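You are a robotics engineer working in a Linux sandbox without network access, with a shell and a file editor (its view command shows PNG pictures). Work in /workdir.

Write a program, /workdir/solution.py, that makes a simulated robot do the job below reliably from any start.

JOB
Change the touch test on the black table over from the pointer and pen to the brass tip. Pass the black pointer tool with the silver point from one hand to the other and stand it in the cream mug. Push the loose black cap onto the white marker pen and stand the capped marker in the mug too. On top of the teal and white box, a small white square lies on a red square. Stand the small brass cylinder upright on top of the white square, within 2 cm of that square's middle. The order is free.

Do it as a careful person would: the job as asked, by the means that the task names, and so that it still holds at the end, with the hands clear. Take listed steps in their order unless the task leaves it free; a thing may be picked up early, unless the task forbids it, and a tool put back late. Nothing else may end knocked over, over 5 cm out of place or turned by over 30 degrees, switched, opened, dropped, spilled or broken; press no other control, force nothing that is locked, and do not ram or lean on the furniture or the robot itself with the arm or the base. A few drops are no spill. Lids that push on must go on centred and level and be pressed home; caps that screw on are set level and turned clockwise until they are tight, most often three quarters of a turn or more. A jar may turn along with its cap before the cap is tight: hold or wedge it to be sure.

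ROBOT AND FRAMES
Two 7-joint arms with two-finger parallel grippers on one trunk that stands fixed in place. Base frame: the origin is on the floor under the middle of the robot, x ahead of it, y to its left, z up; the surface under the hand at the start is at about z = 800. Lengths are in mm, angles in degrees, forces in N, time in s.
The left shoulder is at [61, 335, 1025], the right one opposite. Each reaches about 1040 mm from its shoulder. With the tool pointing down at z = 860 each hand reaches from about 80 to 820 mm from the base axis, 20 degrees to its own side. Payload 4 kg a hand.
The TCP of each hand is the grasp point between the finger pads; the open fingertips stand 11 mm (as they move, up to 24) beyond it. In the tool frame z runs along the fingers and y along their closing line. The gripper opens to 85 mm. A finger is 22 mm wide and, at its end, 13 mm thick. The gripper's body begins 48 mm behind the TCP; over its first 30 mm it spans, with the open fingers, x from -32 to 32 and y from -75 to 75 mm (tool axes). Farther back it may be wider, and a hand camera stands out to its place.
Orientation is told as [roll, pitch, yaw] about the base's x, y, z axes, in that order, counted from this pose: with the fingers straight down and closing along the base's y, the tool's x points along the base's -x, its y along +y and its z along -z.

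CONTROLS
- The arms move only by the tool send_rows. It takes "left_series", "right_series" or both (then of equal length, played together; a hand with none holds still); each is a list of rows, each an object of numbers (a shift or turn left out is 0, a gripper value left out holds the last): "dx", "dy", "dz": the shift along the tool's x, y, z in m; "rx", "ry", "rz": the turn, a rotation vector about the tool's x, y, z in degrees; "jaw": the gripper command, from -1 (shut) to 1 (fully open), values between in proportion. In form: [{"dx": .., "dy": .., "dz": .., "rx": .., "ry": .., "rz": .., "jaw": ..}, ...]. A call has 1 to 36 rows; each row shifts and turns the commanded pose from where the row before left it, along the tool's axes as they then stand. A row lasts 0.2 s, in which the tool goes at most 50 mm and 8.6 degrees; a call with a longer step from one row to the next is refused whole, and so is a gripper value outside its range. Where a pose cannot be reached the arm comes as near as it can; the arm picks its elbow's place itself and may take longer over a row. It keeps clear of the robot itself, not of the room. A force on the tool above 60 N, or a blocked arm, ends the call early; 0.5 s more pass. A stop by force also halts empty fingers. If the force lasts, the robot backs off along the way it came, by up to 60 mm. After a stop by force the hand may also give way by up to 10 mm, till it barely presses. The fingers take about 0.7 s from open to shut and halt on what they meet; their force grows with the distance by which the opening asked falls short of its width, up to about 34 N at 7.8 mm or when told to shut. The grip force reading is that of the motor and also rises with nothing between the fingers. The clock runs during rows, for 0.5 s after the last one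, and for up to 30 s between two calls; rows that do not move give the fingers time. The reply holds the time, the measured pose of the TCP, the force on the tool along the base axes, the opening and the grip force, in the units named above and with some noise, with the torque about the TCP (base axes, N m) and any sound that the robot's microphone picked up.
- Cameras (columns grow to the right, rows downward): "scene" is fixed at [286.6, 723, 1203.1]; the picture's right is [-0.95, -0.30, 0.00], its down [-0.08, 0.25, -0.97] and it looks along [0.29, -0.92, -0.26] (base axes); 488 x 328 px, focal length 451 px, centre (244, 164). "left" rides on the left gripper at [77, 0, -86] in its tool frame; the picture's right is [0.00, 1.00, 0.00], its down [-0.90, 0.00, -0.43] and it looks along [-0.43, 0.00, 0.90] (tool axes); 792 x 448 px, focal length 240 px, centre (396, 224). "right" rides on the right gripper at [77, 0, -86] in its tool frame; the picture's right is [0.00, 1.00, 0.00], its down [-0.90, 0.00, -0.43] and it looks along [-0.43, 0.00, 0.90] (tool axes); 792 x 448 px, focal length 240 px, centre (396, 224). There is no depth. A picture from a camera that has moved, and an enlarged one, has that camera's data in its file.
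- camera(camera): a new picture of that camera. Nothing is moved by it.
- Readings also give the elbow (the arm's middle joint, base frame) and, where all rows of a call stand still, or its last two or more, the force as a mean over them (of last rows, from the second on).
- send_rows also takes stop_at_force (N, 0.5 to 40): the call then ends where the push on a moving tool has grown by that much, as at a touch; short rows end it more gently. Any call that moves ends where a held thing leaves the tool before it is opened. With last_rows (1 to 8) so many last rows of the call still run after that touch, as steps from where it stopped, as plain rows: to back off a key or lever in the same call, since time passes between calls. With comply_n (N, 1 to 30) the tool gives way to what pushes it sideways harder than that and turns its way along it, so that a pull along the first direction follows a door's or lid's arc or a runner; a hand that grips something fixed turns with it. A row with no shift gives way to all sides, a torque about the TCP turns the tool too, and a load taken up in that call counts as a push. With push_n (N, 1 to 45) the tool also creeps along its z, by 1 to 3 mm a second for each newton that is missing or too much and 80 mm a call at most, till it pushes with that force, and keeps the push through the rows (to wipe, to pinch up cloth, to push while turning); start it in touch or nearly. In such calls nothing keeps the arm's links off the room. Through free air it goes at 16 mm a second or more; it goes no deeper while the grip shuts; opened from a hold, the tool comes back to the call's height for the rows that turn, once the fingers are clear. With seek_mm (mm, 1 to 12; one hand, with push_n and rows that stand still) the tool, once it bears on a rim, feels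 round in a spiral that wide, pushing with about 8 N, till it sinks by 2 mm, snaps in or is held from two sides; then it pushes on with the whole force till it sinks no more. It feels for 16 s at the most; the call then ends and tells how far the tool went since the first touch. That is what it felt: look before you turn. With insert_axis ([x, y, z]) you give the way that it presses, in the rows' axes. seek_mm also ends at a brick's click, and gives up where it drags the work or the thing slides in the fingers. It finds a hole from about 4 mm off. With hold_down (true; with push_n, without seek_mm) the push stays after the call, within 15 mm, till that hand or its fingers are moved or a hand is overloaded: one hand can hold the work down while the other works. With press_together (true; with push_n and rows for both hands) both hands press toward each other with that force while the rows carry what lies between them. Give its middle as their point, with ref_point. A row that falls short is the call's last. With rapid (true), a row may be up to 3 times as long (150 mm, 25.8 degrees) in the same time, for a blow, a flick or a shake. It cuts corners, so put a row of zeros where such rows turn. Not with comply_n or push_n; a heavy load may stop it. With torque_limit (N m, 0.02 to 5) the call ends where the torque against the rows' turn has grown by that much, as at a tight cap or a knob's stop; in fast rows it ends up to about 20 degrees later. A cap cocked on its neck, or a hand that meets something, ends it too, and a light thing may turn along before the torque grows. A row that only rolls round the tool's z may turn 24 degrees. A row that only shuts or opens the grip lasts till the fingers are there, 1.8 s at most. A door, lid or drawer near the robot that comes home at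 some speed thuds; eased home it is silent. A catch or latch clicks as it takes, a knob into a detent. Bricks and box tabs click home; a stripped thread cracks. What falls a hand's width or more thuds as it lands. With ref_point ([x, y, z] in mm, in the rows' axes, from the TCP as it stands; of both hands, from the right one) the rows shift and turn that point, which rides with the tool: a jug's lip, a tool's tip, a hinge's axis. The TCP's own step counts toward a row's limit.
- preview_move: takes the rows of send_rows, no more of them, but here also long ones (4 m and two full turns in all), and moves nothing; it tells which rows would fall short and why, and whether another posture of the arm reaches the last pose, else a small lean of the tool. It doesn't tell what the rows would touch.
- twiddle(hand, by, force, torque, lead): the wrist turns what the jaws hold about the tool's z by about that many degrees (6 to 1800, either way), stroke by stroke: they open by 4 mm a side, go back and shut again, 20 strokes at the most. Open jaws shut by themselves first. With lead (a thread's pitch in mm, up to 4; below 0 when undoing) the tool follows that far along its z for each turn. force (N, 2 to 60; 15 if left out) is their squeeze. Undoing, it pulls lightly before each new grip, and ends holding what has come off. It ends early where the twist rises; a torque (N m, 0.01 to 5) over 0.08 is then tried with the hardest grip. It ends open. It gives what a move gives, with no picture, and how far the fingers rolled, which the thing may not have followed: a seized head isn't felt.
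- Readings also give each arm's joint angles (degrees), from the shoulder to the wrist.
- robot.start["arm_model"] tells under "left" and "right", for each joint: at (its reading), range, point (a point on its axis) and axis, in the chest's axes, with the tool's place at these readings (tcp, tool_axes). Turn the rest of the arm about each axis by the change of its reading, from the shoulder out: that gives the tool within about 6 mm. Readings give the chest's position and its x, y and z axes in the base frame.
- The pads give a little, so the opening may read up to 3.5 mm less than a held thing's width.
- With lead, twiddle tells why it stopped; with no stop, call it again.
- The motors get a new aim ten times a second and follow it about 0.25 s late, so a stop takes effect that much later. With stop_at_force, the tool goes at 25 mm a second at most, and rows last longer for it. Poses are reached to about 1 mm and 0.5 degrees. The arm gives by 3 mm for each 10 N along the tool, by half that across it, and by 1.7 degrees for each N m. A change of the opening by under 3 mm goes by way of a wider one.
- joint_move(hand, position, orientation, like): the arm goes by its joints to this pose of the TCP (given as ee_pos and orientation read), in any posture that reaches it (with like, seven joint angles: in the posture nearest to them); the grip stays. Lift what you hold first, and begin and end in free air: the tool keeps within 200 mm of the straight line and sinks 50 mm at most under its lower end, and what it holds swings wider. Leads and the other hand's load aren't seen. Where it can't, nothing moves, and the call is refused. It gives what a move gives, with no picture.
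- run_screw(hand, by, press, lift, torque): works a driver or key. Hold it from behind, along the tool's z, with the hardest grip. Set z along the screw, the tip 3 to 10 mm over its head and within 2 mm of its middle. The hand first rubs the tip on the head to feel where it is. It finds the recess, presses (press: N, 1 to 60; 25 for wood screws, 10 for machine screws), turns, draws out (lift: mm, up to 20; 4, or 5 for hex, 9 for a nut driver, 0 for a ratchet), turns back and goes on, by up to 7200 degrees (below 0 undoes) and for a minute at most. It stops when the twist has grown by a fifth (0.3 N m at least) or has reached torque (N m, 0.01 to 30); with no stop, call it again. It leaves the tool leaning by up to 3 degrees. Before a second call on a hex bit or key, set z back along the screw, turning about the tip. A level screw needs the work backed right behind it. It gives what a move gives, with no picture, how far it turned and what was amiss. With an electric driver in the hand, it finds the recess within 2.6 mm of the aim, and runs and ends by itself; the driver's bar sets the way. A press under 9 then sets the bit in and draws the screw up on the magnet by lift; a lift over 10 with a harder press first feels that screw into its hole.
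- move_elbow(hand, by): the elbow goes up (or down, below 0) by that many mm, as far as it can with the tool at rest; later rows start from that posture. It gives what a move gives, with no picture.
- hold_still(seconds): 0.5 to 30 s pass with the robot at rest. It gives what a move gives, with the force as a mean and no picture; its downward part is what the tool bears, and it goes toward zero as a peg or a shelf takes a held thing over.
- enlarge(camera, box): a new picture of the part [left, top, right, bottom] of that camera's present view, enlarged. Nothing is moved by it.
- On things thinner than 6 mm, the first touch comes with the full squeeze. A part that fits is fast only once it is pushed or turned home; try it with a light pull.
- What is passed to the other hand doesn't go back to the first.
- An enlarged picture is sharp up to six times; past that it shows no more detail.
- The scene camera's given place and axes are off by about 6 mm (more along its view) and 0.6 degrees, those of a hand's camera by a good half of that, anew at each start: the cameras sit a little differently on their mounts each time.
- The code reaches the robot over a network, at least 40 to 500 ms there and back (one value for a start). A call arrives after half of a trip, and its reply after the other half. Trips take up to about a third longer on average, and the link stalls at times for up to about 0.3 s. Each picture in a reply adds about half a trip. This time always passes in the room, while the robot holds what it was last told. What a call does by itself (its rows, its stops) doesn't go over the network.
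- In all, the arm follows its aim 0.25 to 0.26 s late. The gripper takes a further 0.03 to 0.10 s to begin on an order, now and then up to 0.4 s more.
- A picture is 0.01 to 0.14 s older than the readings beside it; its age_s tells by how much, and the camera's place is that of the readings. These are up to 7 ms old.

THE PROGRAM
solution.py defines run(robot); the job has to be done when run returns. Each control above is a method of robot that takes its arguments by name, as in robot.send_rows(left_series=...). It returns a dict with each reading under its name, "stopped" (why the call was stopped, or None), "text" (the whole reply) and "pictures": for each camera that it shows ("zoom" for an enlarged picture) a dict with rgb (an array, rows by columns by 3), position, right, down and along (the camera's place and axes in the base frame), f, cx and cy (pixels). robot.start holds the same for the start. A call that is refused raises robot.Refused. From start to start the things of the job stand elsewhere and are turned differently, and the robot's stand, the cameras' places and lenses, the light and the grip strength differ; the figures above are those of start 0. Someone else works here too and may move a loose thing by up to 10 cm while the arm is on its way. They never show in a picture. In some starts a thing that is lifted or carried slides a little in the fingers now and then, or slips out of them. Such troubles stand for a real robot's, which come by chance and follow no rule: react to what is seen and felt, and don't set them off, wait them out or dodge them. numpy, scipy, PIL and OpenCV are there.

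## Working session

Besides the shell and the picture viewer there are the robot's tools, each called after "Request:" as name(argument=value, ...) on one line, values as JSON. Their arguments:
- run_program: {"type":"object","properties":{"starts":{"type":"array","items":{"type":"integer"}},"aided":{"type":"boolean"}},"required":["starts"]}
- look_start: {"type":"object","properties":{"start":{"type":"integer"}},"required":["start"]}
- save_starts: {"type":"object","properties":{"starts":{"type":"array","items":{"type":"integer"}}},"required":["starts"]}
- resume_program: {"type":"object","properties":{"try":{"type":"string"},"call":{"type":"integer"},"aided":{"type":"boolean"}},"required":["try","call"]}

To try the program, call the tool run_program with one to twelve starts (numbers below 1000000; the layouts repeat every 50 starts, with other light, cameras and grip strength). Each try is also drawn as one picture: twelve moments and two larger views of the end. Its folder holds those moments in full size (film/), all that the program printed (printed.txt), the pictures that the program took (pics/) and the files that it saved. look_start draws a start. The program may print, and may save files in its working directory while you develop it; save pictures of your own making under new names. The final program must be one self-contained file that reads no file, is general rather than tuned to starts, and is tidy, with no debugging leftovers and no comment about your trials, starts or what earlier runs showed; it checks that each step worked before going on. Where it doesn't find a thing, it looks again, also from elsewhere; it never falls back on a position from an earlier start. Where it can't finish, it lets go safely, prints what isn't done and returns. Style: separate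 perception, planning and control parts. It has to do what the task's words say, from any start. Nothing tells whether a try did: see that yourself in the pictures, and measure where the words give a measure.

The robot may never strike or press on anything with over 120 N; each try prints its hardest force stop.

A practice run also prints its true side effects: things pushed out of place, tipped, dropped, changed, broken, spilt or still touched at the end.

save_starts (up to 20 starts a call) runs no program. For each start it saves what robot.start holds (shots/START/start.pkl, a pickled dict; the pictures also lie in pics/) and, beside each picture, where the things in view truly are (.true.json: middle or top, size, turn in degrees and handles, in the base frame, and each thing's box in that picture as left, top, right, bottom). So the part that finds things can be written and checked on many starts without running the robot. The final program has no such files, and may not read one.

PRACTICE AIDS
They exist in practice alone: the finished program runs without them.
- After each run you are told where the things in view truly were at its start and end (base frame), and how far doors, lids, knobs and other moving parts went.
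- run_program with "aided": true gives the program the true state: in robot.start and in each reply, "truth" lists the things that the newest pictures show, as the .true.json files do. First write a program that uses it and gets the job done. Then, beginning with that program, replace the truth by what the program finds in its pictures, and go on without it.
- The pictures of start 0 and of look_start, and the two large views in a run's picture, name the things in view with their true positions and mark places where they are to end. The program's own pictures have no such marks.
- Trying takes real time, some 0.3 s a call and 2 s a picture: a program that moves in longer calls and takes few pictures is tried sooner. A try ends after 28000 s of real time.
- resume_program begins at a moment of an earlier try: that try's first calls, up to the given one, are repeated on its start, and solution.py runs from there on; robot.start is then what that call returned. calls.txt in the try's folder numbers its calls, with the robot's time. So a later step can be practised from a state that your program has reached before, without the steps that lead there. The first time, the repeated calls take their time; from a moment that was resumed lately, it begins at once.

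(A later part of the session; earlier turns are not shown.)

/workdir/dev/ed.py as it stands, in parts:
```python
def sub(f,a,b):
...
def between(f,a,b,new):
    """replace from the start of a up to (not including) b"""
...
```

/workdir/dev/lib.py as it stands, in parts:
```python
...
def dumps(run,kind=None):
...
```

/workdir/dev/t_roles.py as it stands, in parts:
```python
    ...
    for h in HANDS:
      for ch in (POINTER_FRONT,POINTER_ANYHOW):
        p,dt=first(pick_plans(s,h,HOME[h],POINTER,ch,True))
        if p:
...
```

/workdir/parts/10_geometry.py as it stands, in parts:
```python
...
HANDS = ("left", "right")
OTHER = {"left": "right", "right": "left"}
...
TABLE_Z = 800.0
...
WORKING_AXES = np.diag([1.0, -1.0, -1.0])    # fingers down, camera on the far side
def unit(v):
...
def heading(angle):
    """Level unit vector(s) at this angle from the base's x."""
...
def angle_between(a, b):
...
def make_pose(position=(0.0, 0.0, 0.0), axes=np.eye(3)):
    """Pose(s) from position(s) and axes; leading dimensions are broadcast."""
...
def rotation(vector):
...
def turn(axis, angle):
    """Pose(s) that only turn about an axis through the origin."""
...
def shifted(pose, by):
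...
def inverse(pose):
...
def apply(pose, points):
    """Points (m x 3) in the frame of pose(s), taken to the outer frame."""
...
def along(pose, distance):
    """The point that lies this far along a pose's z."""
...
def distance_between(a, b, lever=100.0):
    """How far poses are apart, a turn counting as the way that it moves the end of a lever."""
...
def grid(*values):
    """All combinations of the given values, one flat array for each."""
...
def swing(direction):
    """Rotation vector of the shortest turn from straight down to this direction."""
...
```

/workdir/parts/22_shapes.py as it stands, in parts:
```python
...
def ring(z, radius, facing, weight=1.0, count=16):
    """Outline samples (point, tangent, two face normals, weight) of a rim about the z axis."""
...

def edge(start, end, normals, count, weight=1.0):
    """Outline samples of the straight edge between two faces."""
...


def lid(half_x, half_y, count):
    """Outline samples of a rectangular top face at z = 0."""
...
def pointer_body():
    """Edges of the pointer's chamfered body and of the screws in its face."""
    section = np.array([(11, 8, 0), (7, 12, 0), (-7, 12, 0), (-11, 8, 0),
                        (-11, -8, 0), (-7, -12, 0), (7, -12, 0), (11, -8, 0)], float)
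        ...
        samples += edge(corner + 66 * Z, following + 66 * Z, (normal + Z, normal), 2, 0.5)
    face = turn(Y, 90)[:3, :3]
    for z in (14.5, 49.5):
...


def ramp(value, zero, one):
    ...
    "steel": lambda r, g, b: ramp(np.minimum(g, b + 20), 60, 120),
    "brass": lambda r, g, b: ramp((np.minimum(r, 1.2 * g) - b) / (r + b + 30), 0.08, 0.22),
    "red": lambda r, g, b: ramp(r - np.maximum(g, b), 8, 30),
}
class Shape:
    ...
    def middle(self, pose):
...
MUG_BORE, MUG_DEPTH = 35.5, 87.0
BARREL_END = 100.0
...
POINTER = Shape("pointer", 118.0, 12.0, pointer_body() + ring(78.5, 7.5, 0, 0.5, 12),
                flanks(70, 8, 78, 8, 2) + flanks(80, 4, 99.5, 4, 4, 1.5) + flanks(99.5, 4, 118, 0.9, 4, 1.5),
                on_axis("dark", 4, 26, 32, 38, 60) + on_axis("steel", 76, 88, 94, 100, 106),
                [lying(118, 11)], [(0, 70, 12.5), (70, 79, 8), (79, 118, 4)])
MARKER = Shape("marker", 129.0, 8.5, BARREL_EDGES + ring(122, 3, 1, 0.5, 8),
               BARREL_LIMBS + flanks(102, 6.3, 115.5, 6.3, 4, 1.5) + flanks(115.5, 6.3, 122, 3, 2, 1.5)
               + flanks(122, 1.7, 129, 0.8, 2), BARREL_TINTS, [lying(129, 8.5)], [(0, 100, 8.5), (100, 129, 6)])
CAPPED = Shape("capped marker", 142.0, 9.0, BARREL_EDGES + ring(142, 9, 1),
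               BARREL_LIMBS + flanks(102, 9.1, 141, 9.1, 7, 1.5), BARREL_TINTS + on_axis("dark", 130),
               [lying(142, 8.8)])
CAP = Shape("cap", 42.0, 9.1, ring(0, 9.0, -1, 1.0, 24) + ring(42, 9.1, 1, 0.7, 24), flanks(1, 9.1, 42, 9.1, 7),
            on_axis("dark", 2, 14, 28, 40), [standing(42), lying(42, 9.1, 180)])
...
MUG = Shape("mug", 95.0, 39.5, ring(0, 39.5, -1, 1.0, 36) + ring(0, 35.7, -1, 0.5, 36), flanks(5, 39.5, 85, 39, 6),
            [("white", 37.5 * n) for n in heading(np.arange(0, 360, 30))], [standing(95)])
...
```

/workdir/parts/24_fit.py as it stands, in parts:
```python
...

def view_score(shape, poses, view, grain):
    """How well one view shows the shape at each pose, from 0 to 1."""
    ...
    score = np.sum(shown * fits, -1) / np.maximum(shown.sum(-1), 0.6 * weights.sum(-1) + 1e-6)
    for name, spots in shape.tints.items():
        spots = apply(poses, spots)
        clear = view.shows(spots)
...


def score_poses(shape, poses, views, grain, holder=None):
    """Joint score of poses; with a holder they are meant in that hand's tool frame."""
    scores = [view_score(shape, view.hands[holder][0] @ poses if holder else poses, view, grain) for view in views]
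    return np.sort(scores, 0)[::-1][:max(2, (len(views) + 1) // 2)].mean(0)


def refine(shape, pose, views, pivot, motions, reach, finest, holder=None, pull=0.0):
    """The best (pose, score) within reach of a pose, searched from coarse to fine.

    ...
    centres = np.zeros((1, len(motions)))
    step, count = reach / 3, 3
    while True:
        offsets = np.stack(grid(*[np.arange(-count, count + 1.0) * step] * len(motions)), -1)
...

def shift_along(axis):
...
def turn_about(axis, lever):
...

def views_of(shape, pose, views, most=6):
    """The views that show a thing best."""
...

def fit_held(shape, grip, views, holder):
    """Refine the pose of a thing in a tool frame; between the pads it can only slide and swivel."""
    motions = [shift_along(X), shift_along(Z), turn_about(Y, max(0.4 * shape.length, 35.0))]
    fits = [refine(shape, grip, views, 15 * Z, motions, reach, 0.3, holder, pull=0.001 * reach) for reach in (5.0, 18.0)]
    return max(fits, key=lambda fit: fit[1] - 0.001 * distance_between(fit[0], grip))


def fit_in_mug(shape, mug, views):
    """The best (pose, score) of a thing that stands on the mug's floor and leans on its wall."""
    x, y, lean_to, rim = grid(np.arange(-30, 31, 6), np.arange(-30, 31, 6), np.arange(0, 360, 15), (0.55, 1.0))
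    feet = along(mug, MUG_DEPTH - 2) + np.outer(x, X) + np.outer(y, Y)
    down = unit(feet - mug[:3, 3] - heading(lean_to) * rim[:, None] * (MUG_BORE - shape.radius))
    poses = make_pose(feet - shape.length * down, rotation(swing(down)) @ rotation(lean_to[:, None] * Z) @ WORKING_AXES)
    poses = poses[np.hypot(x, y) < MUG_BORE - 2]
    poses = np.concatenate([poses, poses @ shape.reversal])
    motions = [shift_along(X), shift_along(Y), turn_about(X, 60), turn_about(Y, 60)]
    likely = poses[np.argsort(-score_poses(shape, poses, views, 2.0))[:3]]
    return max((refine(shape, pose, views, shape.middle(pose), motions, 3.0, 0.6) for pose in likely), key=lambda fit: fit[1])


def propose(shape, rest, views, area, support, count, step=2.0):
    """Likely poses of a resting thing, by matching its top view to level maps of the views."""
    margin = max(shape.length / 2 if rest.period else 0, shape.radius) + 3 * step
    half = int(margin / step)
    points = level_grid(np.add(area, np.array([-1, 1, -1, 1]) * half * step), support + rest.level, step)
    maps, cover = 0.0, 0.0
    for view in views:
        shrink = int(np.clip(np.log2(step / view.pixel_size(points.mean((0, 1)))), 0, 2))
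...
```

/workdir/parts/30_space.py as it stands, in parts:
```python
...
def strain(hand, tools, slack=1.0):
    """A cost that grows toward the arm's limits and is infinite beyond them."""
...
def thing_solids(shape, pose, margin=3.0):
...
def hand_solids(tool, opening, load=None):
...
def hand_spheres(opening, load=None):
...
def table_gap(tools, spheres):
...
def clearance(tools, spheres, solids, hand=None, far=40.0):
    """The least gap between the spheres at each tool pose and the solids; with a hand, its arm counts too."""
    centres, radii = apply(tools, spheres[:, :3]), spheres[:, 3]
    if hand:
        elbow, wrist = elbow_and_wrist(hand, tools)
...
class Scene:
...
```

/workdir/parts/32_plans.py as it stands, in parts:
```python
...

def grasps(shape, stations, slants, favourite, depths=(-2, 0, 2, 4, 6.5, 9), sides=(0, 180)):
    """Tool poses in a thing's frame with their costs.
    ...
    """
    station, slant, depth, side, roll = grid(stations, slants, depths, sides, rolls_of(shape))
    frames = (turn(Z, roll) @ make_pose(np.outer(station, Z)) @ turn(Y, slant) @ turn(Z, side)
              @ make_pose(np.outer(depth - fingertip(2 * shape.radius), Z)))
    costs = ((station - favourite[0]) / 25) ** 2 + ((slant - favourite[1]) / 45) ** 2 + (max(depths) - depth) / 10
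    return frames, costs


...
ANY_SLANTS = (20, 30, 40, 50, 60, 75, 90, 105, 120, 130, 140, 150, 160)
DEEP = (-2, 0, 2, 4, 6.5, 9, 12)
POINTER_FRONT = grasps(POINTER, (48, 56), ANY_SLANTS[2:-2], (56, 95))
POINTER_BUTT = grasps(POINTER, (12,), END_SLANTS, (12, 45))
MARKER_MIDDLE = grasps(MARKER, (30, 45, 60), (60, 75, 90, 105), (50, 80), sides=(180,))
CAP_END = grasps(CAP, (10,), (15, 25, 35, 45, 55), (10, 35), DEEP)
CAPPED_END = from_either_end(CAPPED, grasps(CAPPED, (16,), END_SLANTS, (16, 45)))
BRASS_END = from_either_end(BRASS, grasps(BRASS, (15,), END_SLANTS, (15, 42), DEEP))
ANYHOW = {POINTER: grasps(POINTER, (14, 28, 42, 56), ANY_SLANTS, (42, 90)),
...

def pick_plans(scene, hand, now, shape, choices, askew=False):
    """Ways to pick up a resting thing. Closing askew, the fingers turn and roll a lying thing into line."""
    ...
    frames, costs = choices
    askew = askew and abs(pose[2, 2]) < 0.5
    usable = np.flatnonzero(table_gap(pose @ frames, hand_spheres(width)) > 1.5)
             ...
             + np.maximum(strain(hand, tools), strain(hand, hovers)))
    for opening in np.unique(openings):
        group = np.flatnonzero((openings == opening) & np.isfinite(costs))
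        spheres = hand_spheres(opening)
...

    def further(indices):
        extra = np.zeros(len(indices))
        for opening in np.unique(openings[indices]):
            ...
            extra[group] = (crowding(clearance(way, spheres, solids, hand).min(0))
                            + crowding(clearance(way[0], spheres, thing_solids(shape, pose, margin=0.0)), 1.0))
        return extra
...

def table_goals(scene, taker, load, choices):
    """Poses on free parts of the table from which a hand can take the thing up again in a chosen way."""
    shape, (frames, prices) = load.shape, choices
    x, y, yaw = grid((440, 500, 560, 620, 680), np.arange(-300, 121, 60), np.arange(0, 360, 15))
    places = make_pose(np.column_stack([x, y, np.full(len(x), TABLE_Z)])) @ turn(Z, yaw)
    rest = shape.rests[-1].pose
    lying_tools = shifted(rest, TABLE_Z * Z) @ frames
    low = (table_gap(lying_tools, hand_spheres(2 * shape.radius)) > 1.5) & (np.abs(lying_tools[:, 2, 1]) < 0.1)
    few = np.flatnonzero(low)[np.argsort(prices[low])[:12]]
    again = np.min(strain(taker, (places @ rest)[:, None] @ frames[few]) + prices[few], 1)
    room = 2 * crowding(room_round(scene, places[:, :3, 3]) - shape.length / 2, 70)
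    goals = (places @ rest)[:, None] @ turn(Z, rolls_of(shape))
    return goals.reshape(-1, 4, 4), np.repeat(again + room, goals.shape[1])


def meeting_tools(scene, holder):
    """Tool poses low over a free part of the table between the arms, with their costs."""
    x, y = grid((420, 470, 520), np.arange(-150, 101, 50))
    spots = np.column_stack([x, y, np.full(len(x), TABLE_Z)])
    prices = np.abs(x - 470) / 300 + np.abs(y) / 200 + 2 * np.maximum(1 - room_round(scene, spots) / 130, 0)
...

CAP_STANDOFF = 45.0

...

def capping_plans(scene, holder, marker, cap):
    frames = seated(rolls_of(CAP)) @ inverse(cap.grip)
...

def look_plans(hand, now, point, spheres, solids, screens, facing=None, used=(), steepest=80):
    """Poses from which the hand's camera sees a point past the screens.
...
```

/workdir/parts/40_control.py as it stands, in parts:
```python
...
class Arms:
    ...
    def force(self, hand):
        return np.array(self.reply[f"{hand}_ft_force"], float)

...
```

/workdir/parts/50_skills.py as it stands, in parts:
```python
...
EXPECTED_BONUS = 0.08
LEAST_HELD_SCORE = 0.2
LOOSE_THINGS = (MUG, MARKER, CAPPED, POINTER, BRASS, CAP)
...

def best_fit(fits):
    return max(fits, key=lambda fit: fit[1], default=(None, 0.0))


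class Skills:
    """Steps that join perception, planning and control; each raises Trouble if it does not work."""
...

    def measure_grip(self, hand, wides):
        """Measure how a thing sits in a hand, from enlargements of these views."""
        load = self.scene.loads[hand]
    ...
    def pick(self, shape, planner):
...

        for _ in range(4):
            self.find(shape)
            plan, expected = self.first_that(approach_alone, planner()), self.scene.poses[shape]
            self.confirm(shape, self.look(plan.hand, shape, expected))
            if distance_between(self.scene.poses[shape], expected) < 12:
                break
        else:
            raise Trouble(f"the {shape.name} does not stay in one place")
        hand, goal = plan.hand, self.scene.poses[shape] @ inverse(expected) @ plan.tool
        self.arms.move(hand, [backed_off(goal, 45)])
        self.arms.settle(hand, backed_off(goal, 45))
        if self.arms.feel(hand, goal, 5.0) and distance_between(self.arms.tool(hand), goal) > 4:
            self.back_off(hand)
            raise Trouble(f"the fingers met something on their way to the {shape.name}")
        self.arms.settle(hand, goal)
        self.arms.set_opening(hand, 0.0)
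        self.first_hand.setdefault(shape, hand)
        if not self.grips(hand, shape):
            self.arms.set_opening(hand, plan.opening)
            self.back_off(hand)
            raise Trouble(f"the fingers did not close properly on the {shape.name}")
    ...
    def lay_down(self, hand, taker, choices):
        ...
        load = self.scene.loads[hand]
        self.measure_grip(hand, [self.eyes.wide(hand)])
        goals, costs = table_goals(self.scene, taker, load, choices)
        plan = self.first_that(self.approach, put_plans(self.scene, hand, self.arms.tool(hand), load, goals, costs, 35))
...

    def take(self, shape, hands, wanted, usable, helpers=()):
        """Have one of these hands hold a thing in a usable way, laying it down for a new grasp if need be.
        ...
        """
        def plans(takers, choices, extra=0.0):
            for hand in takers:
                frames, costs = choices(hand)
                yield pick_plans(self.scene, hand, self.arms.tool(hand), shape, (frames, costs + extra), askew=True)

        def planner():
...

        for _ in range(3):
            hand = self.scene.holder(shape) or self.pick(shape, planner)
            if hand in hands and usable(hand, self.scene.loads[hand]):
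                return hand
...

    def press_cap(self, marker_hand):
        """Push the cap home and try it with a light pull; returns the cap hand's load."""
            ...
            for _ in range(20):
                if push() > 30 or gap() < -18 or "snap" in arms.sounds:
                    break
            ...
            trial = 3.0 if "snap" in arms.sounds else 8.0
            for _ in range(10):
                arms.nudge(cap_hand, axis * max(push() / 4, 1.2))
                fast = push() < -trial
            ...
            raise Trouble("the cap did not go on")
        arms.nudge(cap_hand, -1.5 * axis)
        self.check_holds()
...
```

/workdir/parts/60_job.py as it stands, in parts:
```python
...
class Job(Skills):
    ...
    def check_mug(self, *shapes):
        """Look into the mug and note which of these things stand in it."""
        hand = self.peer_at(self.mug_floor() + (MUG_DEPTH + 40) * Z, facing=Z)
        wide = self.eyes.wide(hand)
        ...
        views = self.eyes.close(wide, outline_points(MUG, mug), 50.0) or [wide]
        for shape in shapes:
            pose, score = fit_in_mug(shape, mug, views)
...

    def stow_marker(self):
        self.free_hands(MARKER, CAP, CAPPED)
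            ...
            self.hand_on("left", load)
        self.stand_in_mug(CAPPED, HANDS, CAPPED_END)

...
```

```bash
cd /workdir/dev; python3 - <<'E'
from ed import *
F='22_shapes.py'
sub(F,'''def edge(start''','''def face_ring(z, radius, facing, weight=1.0, count=16):
    """Outline samples of a circle that lies in an end face and shows only from that end."""
    return [(point, tangent, face, face, weight) for point, tangent, _, face, _ in ring(z, radius, facing, count=count)]


def edge(start''')
between(F,'    section = np.array([(11, 8, 0)','    face = turn','''    section = np.array([(11, 8.5, 0), (7.5, 12, 0), (-7.5, 12, 0), (-11, 8.5, 0),
                        (-11, -8.5, 0), (-7.5, -12, 0), (7.5, -12, 0), (11, -8.5, 0)], float)
    normals = unit(np.cross(np.roll(section, -1, 0) - section, Z))
    samples = [(point, tangent, -Z, -Z, weight) for point, tangent, _, _, weight in lid(7.5, 8.5, 3)]
    for k, corner in enumerate(section):
        following, normal = section[(k + 1) % 8], normals[k]
        samples += edge(corner + 3.5 * Z, corner + 66.5 * Z, (normals[k - 1], normal), 6, 0.7)
        samples += edge(corner + 3.5 * Z, following + 3.5 * Z, (normal - Z, normal), 2, 0.7)
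        samples += edge(corner + 66.5 * Z, following + 66.5 * Z, (normal + Z, normal), 2, 0.5)
''')
sub(F,'''    "brass": lambda r, g, b: ramp((np.minimum(r, 1.2 * g) - b) / (r + b + 30), 0.08, 0.22),
''','''    "brass": lambda r, g, b: np.maximum(ramp((np.minimum(r, 1.2 * g) - b) / (r + b + 30), 0.08, 0.22),
                                        0.7 * ramp(np.minimum(r, g), 190, 220)),
''')
sub(F,'BARREL_EDGES + ring(122, 3, 1, 0.5, 8),','BARREL_EDGES + ring(122, 3, 1, 0.5, 8) + face_ring(BARREL_END, 6.3, 1, 0.5),')
sub(F,'ring(42, 9.1, 1, 0.7, 24), flanks','ring(42, 9.1, 1, 0.7, 24) + face_ring(42, 6.3, 1, 0.7),\n            flanks')
F='24_fit.py'
sub(F,'def view_score(shape, poses, view, grain):','def view_score(shape, poses, view, grain, tinted=True):')
sub(F,'    for name, spots in shape.tints.items():\n        spots = apply','    for name, spots in shape.tints.items() if tinted else ():\n        spots = apply')
sub(F,'''    scores = [view_score(shape, view.hands[holder][0] @ poses if holder else poses, view, grain) for view in views]
''','''    scores = [np.concatenate([view_score(shape, view.hands[holder][0] @ part if holder else part, view, grain, not holder)
                              for part in np.array_split(poses, 1 + len(poses) // 400)]) for view in views]
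''')
sub(F,'    step, count = reach / 3, 3\n','    count = 3 if len(motions) <= 3 else 1\n    step = reach / count\n')
between(F,'def fit_held(','def propose(','''def fit_held(shape, grip, views, holder):
    """Refine the pose of a thing in a tool frame; between the pads it can slide and swivel, and little else."""
    lever = max(0.4 * shape.length, 35.0)
    free = [shift_along(X), shift_along(Z), turn_about(Y, lever)]
    slight = [shift_along(Y), turn_about(np.cross(Y, grip[:3, 2]), lever)]
    starts = [grip] + [refine(shape, grip, views, 15 * Z, free, reach, 1.5, holder, pull=0.002 * reach)[0]
                       for reach in (6.0, 12.0, 24.0)]
    fits = [refine(shape, start, views, 15 * Z, free + slight, 1.0, 0.5, holder) for start in starts]
    return max(fits, key=lambda fit: fit[1] - 0.002 * distance_between(fit[0], grip))


def fit_in_mug(shape, mug, views):
    """The best (pose, score) of a thing that stands on the mug's floor and leans on its wall."""
    x, y, lean_to, rim = grid(np.arange(-28, 29, 7), np.arange(-28, 29, 7), np.arange(0, 360, 15), (0.55, 1.0))
    feet = along(mug, MUG_DEPTH - 2) + np.outer(x, X) + np.outer(y, Y)
    down = unit(feet - mug[:3, 3] - heading(lean_to) * rim[:, None] * (MUG_BORE - shape.radius))
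    poses = make_pose(feet - shape.length * down, rotation(swing(down)) @ rotation(lean_to[:, None] * Z) @ WORKING_AXES)
    poses = poses[np.hypot(x, y) < MUG_BORE - 2]
    poses = np.concatenate([poses, poses @ shape.reversal])
    fits = []
    for pose in poses[np.argsort(-score_poses(shape, poses, views, 2.0))[:5]]:
        motions = [shift_along(X), shift_along(Y), turn_about(X, 60), turn_about(Y, 60), turn_about(pose[:3, 2], 8)]
        fits.append(refine(shape, pose, views, shape.middle(pose), motions, 2.0, 0.6))
    return best_fit(fits)


''')
sub(F,'def views_of(','''def best_fit(fits):
    return max(fits, key=lambda fit: fit[1], default=(None, 0.0))


def views_of(''')
between('50_skills.py','def best_fit(','class Skills','')
sub('40_control.py','''np.array(self.reply[f"{hand}_ft_force"], float)''','''np.array(self.reply.get(f"{hand}_mean force", self.reply[f"{hand}_ft_force"]), float)''')

F='32_plans.py'
between(F,'    station, slant, depth, side, roll = grid','    frames = (turn','''    station, slant, depth, side, roll = grid(stations, slants, (-2, 0, 2, 4, 6.5, 9, 12), sides, rolls_of(shape))
    overlap = depth * np.sin(np.radians(slant)) + 11 * np.abs(np.cos(np.radians(slant)))
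''')
sub(F,'favourite, depths=(-2, 0, 2, 4, 6.5, 9), sides=(0, 180))','favourite, sides=(0, 180))')
sub(F,''' + (max(depths) - depth) / 10
    return frames, costs
''',''' + (12 - depth) / 12
    firm = overlap > (1.5 if shape is POINTER else 3.5)
    return frames[firm], (costs + np.maximum(6.5 - overlap, 0) / 4)[firm]
''')
sub(F,'DEEP = (-2, 0, 2, 4, 6.5, 9, 12)\n','')
sub(F,'(10, 35), DEEP)','(10, 35))');sub(F,'(15, 42), DEEP)','(15, 42))')
sub(F,'(30, 45, 60), (60, 75, 90, 105), (50, 80)','(30, 45, 58), (60, 75, 90, 105), (55, 85)')
between(F,'    for opening in np.unique(openings):\n        group = np.flatnonzero','    def further(indices):\n        extra = np.zeros','''    beside = openings / 2 * np.cos(np.radians(skew)) - 11 * np.abs(np.sin(np.radians(skew))) - shape.radius
    costs += crowding(beside - 3, 4.0)
    solids, itself = scene.solids(without=shape), thing_solids(shape, pose, margin=1.0)

''')
sub(F,'''+ crowding(clearance(way[0], spheres, thing_solids(shape, pose, margin=0.0)), 1.0))''','''+ crowding(clearance(way[:2], spheres, itself).min(0), 3.0)
                            + crowding(table_gap(way[0], spheres) - 1.5, 2.0) / 3)''')
sub(F,'CAP_STANDOFF = 45.0','CAP_STANDOFF = 38.0')
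between(F,'def capping_plans(','def look_plans','''def peek_shift(tools, axis):
    """From where the cap is home to beside the nib, so that the cap hand's camera sees the marker past the cap."""
    return CAP_STANDOFF * axis - 35 * unit(tools[..., :3, 0] - (tools[..., :3, 0] @ axis)[..., None] * axis)


def capping_plans(scene, holder, marker, cap):
    frames = seated(rolls_of(CAP)) @ inverse(cap.grip)
    in_line = np.abs((marker.grip @ frames)[:, 1, 1])    # crossed hands see each other's load from the side
    return meeting_plans(scene, holder, marker, (frames, 3 * in_line ** 2), peek_shift(frames, Z), 2 * CAP.radius, cap)


''')
between(F,'def table_goals(','def meeting_tools','''def table_goals(scene, taker, load, choices):
    """Poses on free parts of the table from which a hand can take the thing up again in a chosen way."""
    shape, (frames, prices) = load.shape, choices
    x, y, yaw = grid((440, 500, 560, 620, 680), np.arange(-300, 121, 60), np.arange(0, 360, 15))
    places = make_pose(np.column_stack([x, y, np.full(len(x), TABLE_Z)])) @ turn(Z, yaw)
    room = 2 * crowding(room_round(scene, places[:, :3, 3]) - shape.length / 2, 70)
    goals, costs = [], []
    for rest in shape.rests:
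        tools = shifted(rest.pose, TABLE_Z * Z) @ frames
        level = (table_gap(tools, hand_spheres(2 * shape.radius)) > 1.5) & (np.abs(tools[:, 2, 1]) < 0.1)
        few = np.flatnonzero(level)[np.argsort(prices[level])[:12]]
        again = np.min(strain(taker, (places @ rest.pose)[:, None] @ frames[few]) + prices[few], 1, initial=5.0)
        for roll in rolls_of(shape) if rest.period else (0,):
            goals.append(places @ rest.pose @ turn(Z, roll))
            costs.append(again + room)
    return np.concatenate(goals), np.concatenate(costs)


''')
sub('30_space.py','''    centres, radii = apply(tools, spheres[:, :3]), spheres[:, 3]
''','''    if tools.ndim > 3:
        return np.stack([clearance(part, spheres, solids, hand, far) for part in tools])
    centres, radii = apply(tools, spheres[:, :3]), spheres[:, 3]
''')

F='50_skills.py'
sub(F,'LEAST_HELD_SCORE = 0.2','LEAST_HELD_SCORE = 0.12')
sub(F,'        self.measure_grip(hand, [self.eyes.wide(hand)])\n','')
sub(F,'''    def measure_grip(self, hand, wides):
        """Measure how a thing sits in a hand, from enlargements of these views."""''','''    def measure_grip(self, hand, wides):
        """Measure how a thing sits in a hand, from enlargements of both cameras' views."""''')
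between(F,'        for _ in range(4):\n            wides = {hand','    def press_cap','''        for _ in range(4):
            wides = [self.eyes.wide(hand) for hand in HANDS]
            for hand in HANDS:
                self.measure_grip(hand, wides)
            marker, now = self.held_pose(marker_hand), self.arms.tool(cap_hand)
            seats = marker @ seated(np.arange(0, 360, 0.5)) @ inverse(loads[cap_hand].grip)
            seat = seats[np.argmin(distance_between(seats, now, lever=1000.0))]
            peek, hover = shifted(seat, peek_shift(seat, marker[:3, 2])), shifted(seat, CAP_STANDOFF * marker[:3, 2])
            holding = hand_solids(self.arms.tool(marker_hand), self.arms.opening(marker_hand))
            if clearance(np.array([peek, hover, seat]), hand_spheres(2 * CAP.radius), holding).min() < 0:
                raise Trouble("marker or cap has slid too far for the hands to come together")
            steady = distance_between(peek, now) < 12
            self.arms.move(cap_hand, [peek, hover] if steady else [shifted(now, 25 * marker[:3, 2]), peek])
            self.check_holds()
            if steady:
                self.arms.settle(cap_hand, hover)
                return seat
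        raise Trouble("the cap could not be lined up with the marker")

''')
sub(F,'gap() < -18 or','gap() < -16 or')
sub(F,'''            for _ in range(10):
                arms.nudge(cap_hand, axis * max(push() / 4, 1.2))''','''            for _ in range(14):
                arms.nudge(cap_hand, axis * max(push() / 3, 2.0))''')
sub(F,'arms.nudge(cap_hand, -1.5 * axis)','arms.nudge(cap_hand, -3.0 * axis)')
between(F,'    def take(self','        for _ in range(3):\n            hand = self.scene.holder','''    def ways_to_take(self, shape, hands, wanted, helpers=()):
        """Plans to pick a thing up as wanted, or in any way in order to lay it down for a new grasp."""
        def plans(takers, choices, extra=0.0):
            for hand in takers:
                frames, costs = choices(hand)
                yield pick_plans(self.scene, hand, self.arms.tool(hand), shape, (frames, costs + extra))

        direct = heapq.merge(*plans(hands, wanted), key=lambda plan: plan.cost)
        for plan in direct:
            if plan.cost > REGRASP_COST + 0.5:
                fetching = plans([*hands, *helpers], lambda _: ANYHOW[shape], REGRASP_COST)
                yield from heapq.merge([plan], direct, *fetching, key=lambda plan: plan.cost)
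                return
            yield plan
        yield from heapq.merge(*plans([*hands, *helpers], lambda _: ANYHOW[shape], REGRASP_COST), key=lambda plan: plan.cost)

    def take(self, shape, hands, wanted, usable, helpers=()):
        """Have one of these hands hold a thing in a usable way, laying it down for a new grasp if need be.

        wanted(hand) gives the grasps that suit what comes next; helpers may fetch what is out of reach.
        """
''')
sub(F,'self.pick(shape, planner)\n            if hand in','self.pick(shape, lambda: self.ways_to_take(shape, hands, wanted, helpers))\n            if hand in')
sub('32_plans.py','def pick_plans(scene, hand, now, shape, choices, askew=False):','def pick_plans(scene, hand, now, shape, choices):')
sub('32_plans.py','askew = askew and abs(pose[2, 2]) < 0.5','askew = abs(pose[2, 2]) < 0.5')
F='60_job.py'
between(F,'        hand = self.peer_at(self.mug_floor()','        for shape in shapes:','''        top, wides, views = self.mug_floor() + (MUG_DEPTH + 20) * Z, [], []
        for _ in range(2):
            hand = self.peer_at(top, used=[view.eye for view in wides], steepest=35)
            wides.append(self.eyes.wide(hand))
            views += self.eyes.close(wides[-1], outline_points(MUG, self.scene.poses[MUG]), 50.0)
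        self.confirm(MUG, wides)
        mug = self.scene.poses[MUG]
''')
between(F,'    def stow_marker(self):','        self.stand_in_mug(CAPPED','''    def cap_grasps(self, hand):
        """Grasps of the cap's closed end with which the capped marker can be stood in the mug."""
        frames, costs = CAP_END
        return frames, fit_to_stand(hand, CAPPED, (seated(0.0) @ frames, costs), self.mug_floor())[1]

    def choose_cap_hand(self):
        def effort(hand):
            ways = (self.ways_to_take(CAP, [hand], self.cap_grasps),
                    self.ways_to_take(MARKER, [OTHER[hand]], lambda _: MARKER_MIDDLE))
            return sum(next((plan.cost for plan in way), 20.0) for way in ways)

        held = self.scene.holder(CAP) or OTHER.get(self.scene.holder(MARKER))
        if held:
            return held
        self.find(CAP)
        self.find(MARKER)
        return min(HANDS, key=effort)

    def stow_marker(self):
        self.free_hands(MARKER, CAP, CAPPED)
        if not self.capped:
            cap_hand = self.choose_cap_hand()
            marker_hand = OTHER[cap_hand]
            self.take(CAP, [cap_hand], self.cap_grasps, lambda _, load: load.grip[2, 2] > 0.1, [marker_hand])
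            cap = self.scene.loads[cap_hand]
            self.take(MARKER, [marker_hand], lambda _: MARKER_MIDDLE,
                      lambda hand, load: exists(capping_plans(self.scene, hand, load, cap)), [cap_hand])
            if self.scene.holder(CAP) is None:
                return
            load = self.press_cap(marker_hand)
            self.capped = True
            self.hand_on(marker_hand, load)
''')
sub('50_skills.py','''        def plans(takers, choices, extra=0.0):
            for hand in takers:
                frames, costs = choices(hand)
''','''        def plans(takers, choices, extra=0.0):
            for hand in takers:
                frames, costs = choices(hand)
                costs = costs + REGRASP_COST * (hand in self.scene.loads)
''')
E
sed -i 's/pick_plans(s,h,HOME\[h\],POINTER,ch,True)/pick_plans(s,h,HOME[h],POINTER,ch)/; s/POINTER_ANYHOW/ANYHOW[POINTER]/' t_roles.py
cat > t_held.py <<'E'
from lib import *
import collections
for run in sys.argv[1:]:
  for d in dumps(run,'held'):
    sh=d['shape'];t=d['truth'];tool=d['views'][0].hands[d['holder']][0]
    t0=time.process_time();g,s=fit_held(sh,d['grip'],d['views'],d['holder'])
    def err(g):
        w=tool@g;return np.linalg.norm(along(w,64.5 if sh is CAPPED else sh.length/2)-t['centre']), min(angle_between(w[:3,2],Z),angle_between(w[:3,2],-Z))-min(t['tilt'],180-t['tilt'])
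    print(d['n'],sh.name,len(d['views']),f'{s:.2f}','prior %.1f %.0f old %.1f %.0f new %.1f %.0f'%(*err(d['grip']),*err(d['fit']),*err(g)),f'{time.process_time()-t0:.1f}s')
E
python3 t_held.py 009_start11 | awk 'NR<24'; ./build.sh
```

```text
28 pointer 2 0.39 prior 1.1 31 old 0.9 31 new 0.6 31 2.1s
44 pointer 2 0.24 prior 0.2 -85 old 0.6 -85 new 1.5 -85 1.3s
131 marker 1 0.46 prior 1.8 -0 old 8.1 7 new 2.1 0 2.2s
133 cap 2 0.33 prior 1.9 -0 old 0.8 -0 new 1.2 1 0.5s
138 marker 1 0.45 prior 8.2 7 old 8.7 7 new 13.6 12 2.0s
140 cap 2 0.37 prior 0.8 0 old 1.0 -0 new 1.8 0 0.4s
182 marker 1 0.32 prior 15.0 19 old 1.4 3 new 14.3 24 0.5s
184 cap 2 0.50 prior 1.3 0 old 1.2 1 new 1.2 1 0.4s
186 cap 1 0.50 prior 1.2 1 old 5.6 13 new 1.4 1 0.3s
188 cap 1 0.55 prior 5.6 13 old 19.0 13 new 8.0 13 0.2s
190 cap 1 0.61 prior 19.0 13 old 19.0 13 new 19.0 13 0.3s
192 cap 1 0.61 prior 19.0 13 old 19.0 13 new 19.0 13 0.3s
194 cap 1 0.61 prior 19.0 13 old 19.0 13 new 18.1 12 0.3s
202 marker 1 0.48 prior 1.2 3 old 1.3 3 new 2.3 1 1.9s
204 cap 2 0.28 prior 19.5 3 old 19.9 3 new 19.3 1 0.7s
244 marker 1 0.49 prior 0.8 2 old 0.8 3 new 1.4 1 0.8s
246 cap 2 0.24 prior 19.5 3 old 22.3 3 new 19.5 3 0.5s
251 marker 1 0.45 prior 0.8 3 old 1.4 4 new 3.4 2 1.1s
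253 cap 2 0.28 prior 22.2 2 old 22.1 2 new 21.9 1 0.7s
297 marker 1 0.49 prior 1.1 2 old 2.7 2 new 1.4 0 2.4s
299 cap 2 0.36 prior 20.8 3 old 1.6 1 new 1.2 2 0.7s
303 marker 1 0.48 prior 2.7 2 old 1.1 3 new 2.4 1 1.3s
305 cap 2 0.39 prior 1.6 1 old 0.8 1 new 2.1 -1 0.8s
2037 solution.py
```

```bash
cd /workdir; wc -l parts/*.py; ls; ls dev; cat dev/build.sh; cat parts/00_head.py parts/10_geometry.py parts/20_view.py
```

```text
   19 parts/00_head.py
  124 parts/10_geometry.py
  153 parts/20_view.py
  145 parts/22_shapes.py
  191 parts/24_fit.py
  197 parts/30_space.py
  322 parts/32_plans.py
  130 parts/40_control.py
  458 parts/50_skills.py
  210 parts/60_job.py
 1949 total
dev
parts
pics
runs
shots
solution.py
start0
build.sh
cal.pkl
cam.py
debug.py
ed.py
head.py
lg.sh
lib.py
m1.png
m2.png
mont.py
o2.txt
parts_old
t_cal.py
t_det.py
t_dim.py
t_far.py
t_held.py
t_plan.py
t_plan2.py
t_roles.py
t_speed.py
t_x.py
tab.py
v_held.py
v_x.py
#!/bin/bash
cd /workdir
if [ "$1" = final ]; then cat parts/*.py > solution.py; else cat parts/*.py dev/debug.py $1 > solution.py; fi
python3 -m pyflakes solution.py 2>/dev/null | head; python3 -c "import ast;ast.parse(open('solution.py').read())"; wc -l solution.py
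"""Change the touch test over from pointer and pen to the brass tip.

The brass cylinder is stood on the white square, the pointer is passed from hand to hand
and stood in the mug, and the marker is capped between the two hands and stood in the mug.

The file has five parts: geometry, perception, planning, control and the job itself.
Lengths are in mm and angles in degrees; poses are 4 x 4 matrices in the base frame.
"""
import functools
import heapq
import itertools
from dataclasses import dataclass

import cv2
import numpy as np
from scipy import fft, signal
from scipy.optimize import least_squares
from scipy.spatial.transform import Rotation

# ======================================================================================
# Geometry
# ======================================================================================

HANDS = ("left", "right")
OTHER = {"left": "right", "right": "left"}
SIDE = {"left": 1.0, "right": -1.0}
X, Y, Z = np.eye(3)
TABLE_Z = 800.0
FULL_OPENING = 85.0
CAMERA_PLACE = np.array([77.0, 0.0, -86.0])  # in the tool frame
READING_AXES = np.diag([-1.0, 1.0, -1.0])    # the tool's axes at orientation [0, 0, 0]
WORKING_AXES = np.diag([1.0, -1.0, -1.0])    # fingers down, camera on the far side


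def unit(v):
    v = np.asarray(v, float)
    return v / np.maximum(np.linalg.norm(v, axis=-1, keepdims=True), 1e-9)


def heading(angle):
    """Level unit vector(s) at this angle from the base's x."""
    a = np.radians(angle)
    return np.stack([np.cos(a), np.sin(a), np.zeros_like(a)], -1)


def bearing(v):
    return np.degrees(np.arctan2(v[..., 1], v[..., 0]))


def angle_between(a, b):
    return np.degrees(np.arccos(np.clip(np.sum(unit(a) * unit(b), -1), -1.0, 1.0)))


def wrap(angle):
    return (angle + 180.0) % 360.0 - 180.0


def make_pose(position=(0.0, 0.0, 0.0), axes=np.eye(3)):
    """Pose(s) from position(s) and axes; leading dimensions are broadcast."""
    position, axes = np.asarray(position, float), np.asarray(axes, float)
    pose = np.zeros(np.broadcast_shapes(position.shape[:-1], axes.shape[:-2]) + (4, 4))
    pose[..., :3, :3], pose[..., :3, 3], pose[..., 3, 3] = axes, position, 1.0
    return pose


def rotation(vector):
    vector = np.asarray(vector, float)
    matrices = Rotation.from_rotvec(vector.reshape(-1, 3), degrees=True).as_matrix()
    return matrices.reshape(vector.shape[:-1] + (3, 3))


def turn(axis, angle):
    """Pose(s) that only turn about an axis through the origin."""
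    return make_pose(axes=rotation(np.asarray(angle, float)[..., None] * axis))


def shifted(pose, by):
    return make_pose(pose[..., :3, 3] + by, pose[..., :3, :3])


def inverse(pose):
    return np.linalg.inv(pose)


def apply(pose, points):
    """Points (m x 3) in the frame of pose(s), taken to the outer frame."""
    return np.asarray(points, float) @ np.swapaxes(pose[..., :3, :3], -1, -2) + pose[..., None, :3, 3]


def along(pose, distance):
    """The point that lies this far along a pose's z."""
    return pose[..., :3, 3] + pose[..., :3, 2] * distance


def turned_about(pose, point, vector):
    """Pose(s) turned by rotation vector(s) about a point."""
    return shifted(make_pose(axes=rotation(vector)) @ shifted(pose, -point), point)


def distance_between(a, b, lever=100.0):
    """How far poses are apart, a turn counting as the way that it moves the end of a lever."""
    turning = np.linalg.norm(a[..., :3, :3] - b[..., :3, :3], axis=(-2, -1)) / np.sqrt(2)
    return np.linalg.norm(a[..., :3, 3] - b[..., :3, 3], axis=-1) + lever * turning


def grid(*values):
    """All combinations of the given values, one flat array for each."""
    return [g.ravel() for g in np.meshgrid(*[np.asarray(v, float) for v in values], indexing="ij")]


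def swing(direction):
    """Rotation vector of the shortest turn from straight down to this direction."""
    return unit(np.cross(-Z, direction)) * angle_between(-Z, direction)[..., None]


def tool_pose(position, tilt, azimuth, twist):
    """Tool leaning by tilt so that it points toward azimuth, its camera toward twist."""
    lean = rotation(np.asarray(tilt, float)[..., None] * np.cross(heading(azimuth), Z))
    return make_pose(position, lean @ rotation(np.asarray(twist, float)[..., None] * Z) @ WORKING_AXES)


def fingertip(opening):
    """How far the fingertips stand beyond the TCP; they swing on a parallel linkage."""
    return np.sqrt(57.15 ** 2 - (opening / 2 - 6.2) ** 2) - 33.15


def hand_boxes(opening):
    """The hand as boxes (lowest corner, highest corner) in its tool frame, fingers first."""
    tip, half = fingertip(opening), opening / 2
    wide = max(64.0, half + 33)
    one_side = [((-11, half, tip - 38), (11, half + 13, tip)),
                ((-15, half, tip - 56), (15, half + 30, tip - 33)),
                ((-20, min(half, 8), -100), (20, wide, tip - 54))]
    boxes = []
    for low, high in one_side:
        boxes += [(low, high), ((low[0], -high[1], low[2]), (high[0], -low[1], high[2]))]
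    return np.array(boxes + [((-32, -40, -80), (32, 40, -48)), ((-42, -45, -150), (42, 45, -80))], float)


def box_corners(low, high):
    return np.array(list(itertools.product(*zip(low, high))), float)


# ======================================================================================
# Perception
# ======================================================================================

class View:
    """One picture with its camera, and where the hands were when it was taken."""

    def __init__(self, picture, hand, hands):
        self.rgb = np.ascontiguousarray(picture["rgb"], np.uint8)
        self.f, self.cx, self.cy = picture["f"], picture["cx"], picture["cy"]
        axes = np.column_stack([picture["right"], picture["down"], picture["along"]])
        self.given = make_pose(picture["position"], Rotation.from_matrix(axes).as_matrix())
        self.hand, self.hands = hand, hands
        self._edges = {}
        self.correct(np.eye(4))

    def correct(self, mount_error):
        self.pose = self.given @ mount_error
        self.eye = self.pose[:3, 3]
        self._depth = None

    def project(self, points):
        """Pixel indices of points; those behind the camera land far outside the picture."""
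        p = (points - self.eye) @ self.pose[:3, :3]
        depth = np.maximum(p[..., 2:], 1e-2)
        return (self.f * p[..., :2] / depth + (self.cx - 0.5, self.cy - 0.5)).astype(np.float32)

    def on_level(self, pixels, z):
        """Where the rays through these pixels meet the height z."""
        flat = (np.asarray(pixels, float) + 0.5 - (self.cx, self.cy)) / self.f
        rays = np.concatenate([flat, np.ones_like(flat[..., :1])], -1) @ self.pose[:3, :3].T
        return self.eye + rays * (z - self.eye[2]) / rays[..., 2:]

    def pixel_size(self, point):
        return max(self.depth_of(point), 1.0) / self.f

    def edges(self, level):
        """The edge field of the picture after halving it this many times."""
        if level not in self._edges:
            image = self.rgb
            for _ in range(level):
                image = cv2.pyrDown(image)
            self._edges[level] = edge_field(image)
        return self._edges[level]

    def depth_of(self, points):
        return (points - self.eye) @ self.pose[:3, 2]

    def shows(self, points):
        """Whether points lie in the picture, neither hidden by a hand nor seen close against one."""
        if self._depth is None:
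            self._depth = np.full(self.rgb.shape[:2], 1e4, np.float32)
            parts = [apply(tool, box_corners(low - 0.8, high + 0.8))
                     for tool, opening in self.hands.values() for low, high in hand_boxes(opening)]
            for corners in sorted(parts, key=lambda part: -self.depth_of(part).mean()):
                depths = self.depth_of(corners)
                if np.sum(depths > 5) >= 3:
                    pixels = self.project(corners[depths > 5]).round().astype(np.int32)
                    cv2.fillConvexPoly(self._depth, cv2.convexHull(pixels), float(depths.mean()))
            self._depth[[0, 1, -2, -1]] = self._depth[:, [0, 1, -2, -1]] = 0
        return sample(self._depth, self.project(points), cv2.INTER_NEAREST) > np.abs(self.depth_of(points)) + 25


def sample(image, pixels, method=cv2.INTER_LINEAR):
    """Interpolated image values at pixel indices of any shape; zero outside."""
    flat = pixels.reshape(-1, 2)
    rows = np.concatenate([flat, np.zeros((-len(flat) % 256, 2), np.float32)]).reshape(-1, 256, 2)
    values = cv2.remap(image, rows, None, method)
    return values.reshape((-1,) + image.shape[2:])[:len(flat)].reshape(pixels.shape[:-1] + image.shape[2:])


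def level_grid(area, z, step):
    """Points of a level map over area = (x0, x1, y0, y1); rows go along x, columns along y."""
    x, y = np.meshgrid(np.arange(area[0], area[1], step), np.arange(area[2], area[3], step), indexing="ij")
    return np.stack([x, y, np.full(x.shape, z)], -1)


def blur(image, sigma):
    return cv2.GaussianBlur(image, (0, 0), sigma)


# --- calibration of the hand cameras on the table's mottling ---------------------------

def table_pattern(view, points):
    """The table's mottling as a level map, and where that map is valid."""
    pixels = view.project(points)
    grey = np.log(sample(view.rgb, pixels).astype(np.float32).mean(-1) + 10)
    valid = view.shows(points) & (grey < np.log(170))
    valid &= (view.eye[2] - points[..., 2]) > 0.55 * np.linalg.norm(points - view.eye, axis=-1)
    valid = cv2.erode(valid.astype(np.uint8), np.ones((5, 5), np.uint8))
    return np.clip(blur(grey, 1.0) - blur(grey, 4.0), -0.08, 0.08), valid


def window(image, i, j, half):
    return image[i - half:i + half + 1, j - half:j + half + 1]


def match_patches(first, second, reach, half=15):
    """Map indices of patches in the first pattern and of the same patches in the second."""
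    (a, a_valid), (b, b_valid) = first, second
    both = cv2.erode(a_valid & b_valid, np.ones((2 * half + 1, 2 * half + 1), np.uint8))
    b_norms = np.sqrt(np.abs(cv2.boxFilter(b * b, -1, (2 * half + 1, 2 * half + 1), normalize=False)))
    edge = half + reach
    matches = []
    for i in range(edge, a.shape[0] - edge, half + 5):
        for j in range(edge, a.shape[1] - edge, half + 5):
            if not both[i, j]:
                continue
            patch = window(a, i, j, half)
            likeness = (signal.fftconvolve(window(b, i, j, edge), patch[::-1, ::-1], "valid")
                        / (window(b_norms, i, j, reach) * np.linalg.norm(patch) + 1e-9))
            u, v = np.unravel_index(likeness.argmax(), likeness.shape)
            if likeness[u, v] > 0.65 and 0 < min(u, v) and max(u, v) < 2 * reach:
                du, dv = [(c[0] - c[2]) / (2 * (c[0] - 2 * c[1] + c[2]) - 1e-9)
                          for c in (likeness[u - 1:u + 2, v], likeness[u, v - 1:v + 2])]
                matches.append((i, j, i + u + du - reach, j + v + dv - reach))
    return np.array(matches).reshape(-1, 4)


def calibrate(views, area=(200, 950, -550, 350), step=1.5):
    """Mount errors of both hand cameras that make all views agree on the table's pattern."""
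    points = level_grid(area, TABLE_Z, step)
    errors = np.zeros(12)

    def mounts(values):
        return {hand: make_pose(v[:3], rotation(v[3:])) for hand, v in zip(HANDS, values.reshape(2, 6))}

    def set_mounts(values):
        poses = mounts(values)
        for view in views:
            view.correct(poses[view.hand])

    def pixels_of(view, indices):
        return view.project(points[0, 0] + step * np.pad(indices, ((0, 0), (0, 1))))

    def disagreement(values):
        set_mounts(values)
        gaps = [(a.on_level(pa, TABLE_Z) - b.on_level(pb, TABLE_Z))[:, :2].ravel() for a, pa, b, pb in pairs]
        return np.concatenate(gaps + [values / np.tile([20, 20, 20, 2, 2, 2], 2)])

    for reach in (12, 4):
        set_mounts(errors)
        patterns = [table_pattern(view, points) for view in views]
        pairs = []
        for (a, first), (b, second) in itertools.combinations(zip(views, patterns), 2):
            found = match_patches(first, second, reach)
            if len(found) >= 5:
                pairs.append((a, pixels_of(a, found[:, :2]), b, pixels_of(b, found[:, 2:])))
        errors = least_squares(disagreement, errors, loss="cauchy", f_scale=reach / 10, max_nfev=30).x
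    set_mounts(errors)
    return mounts(errors)
```

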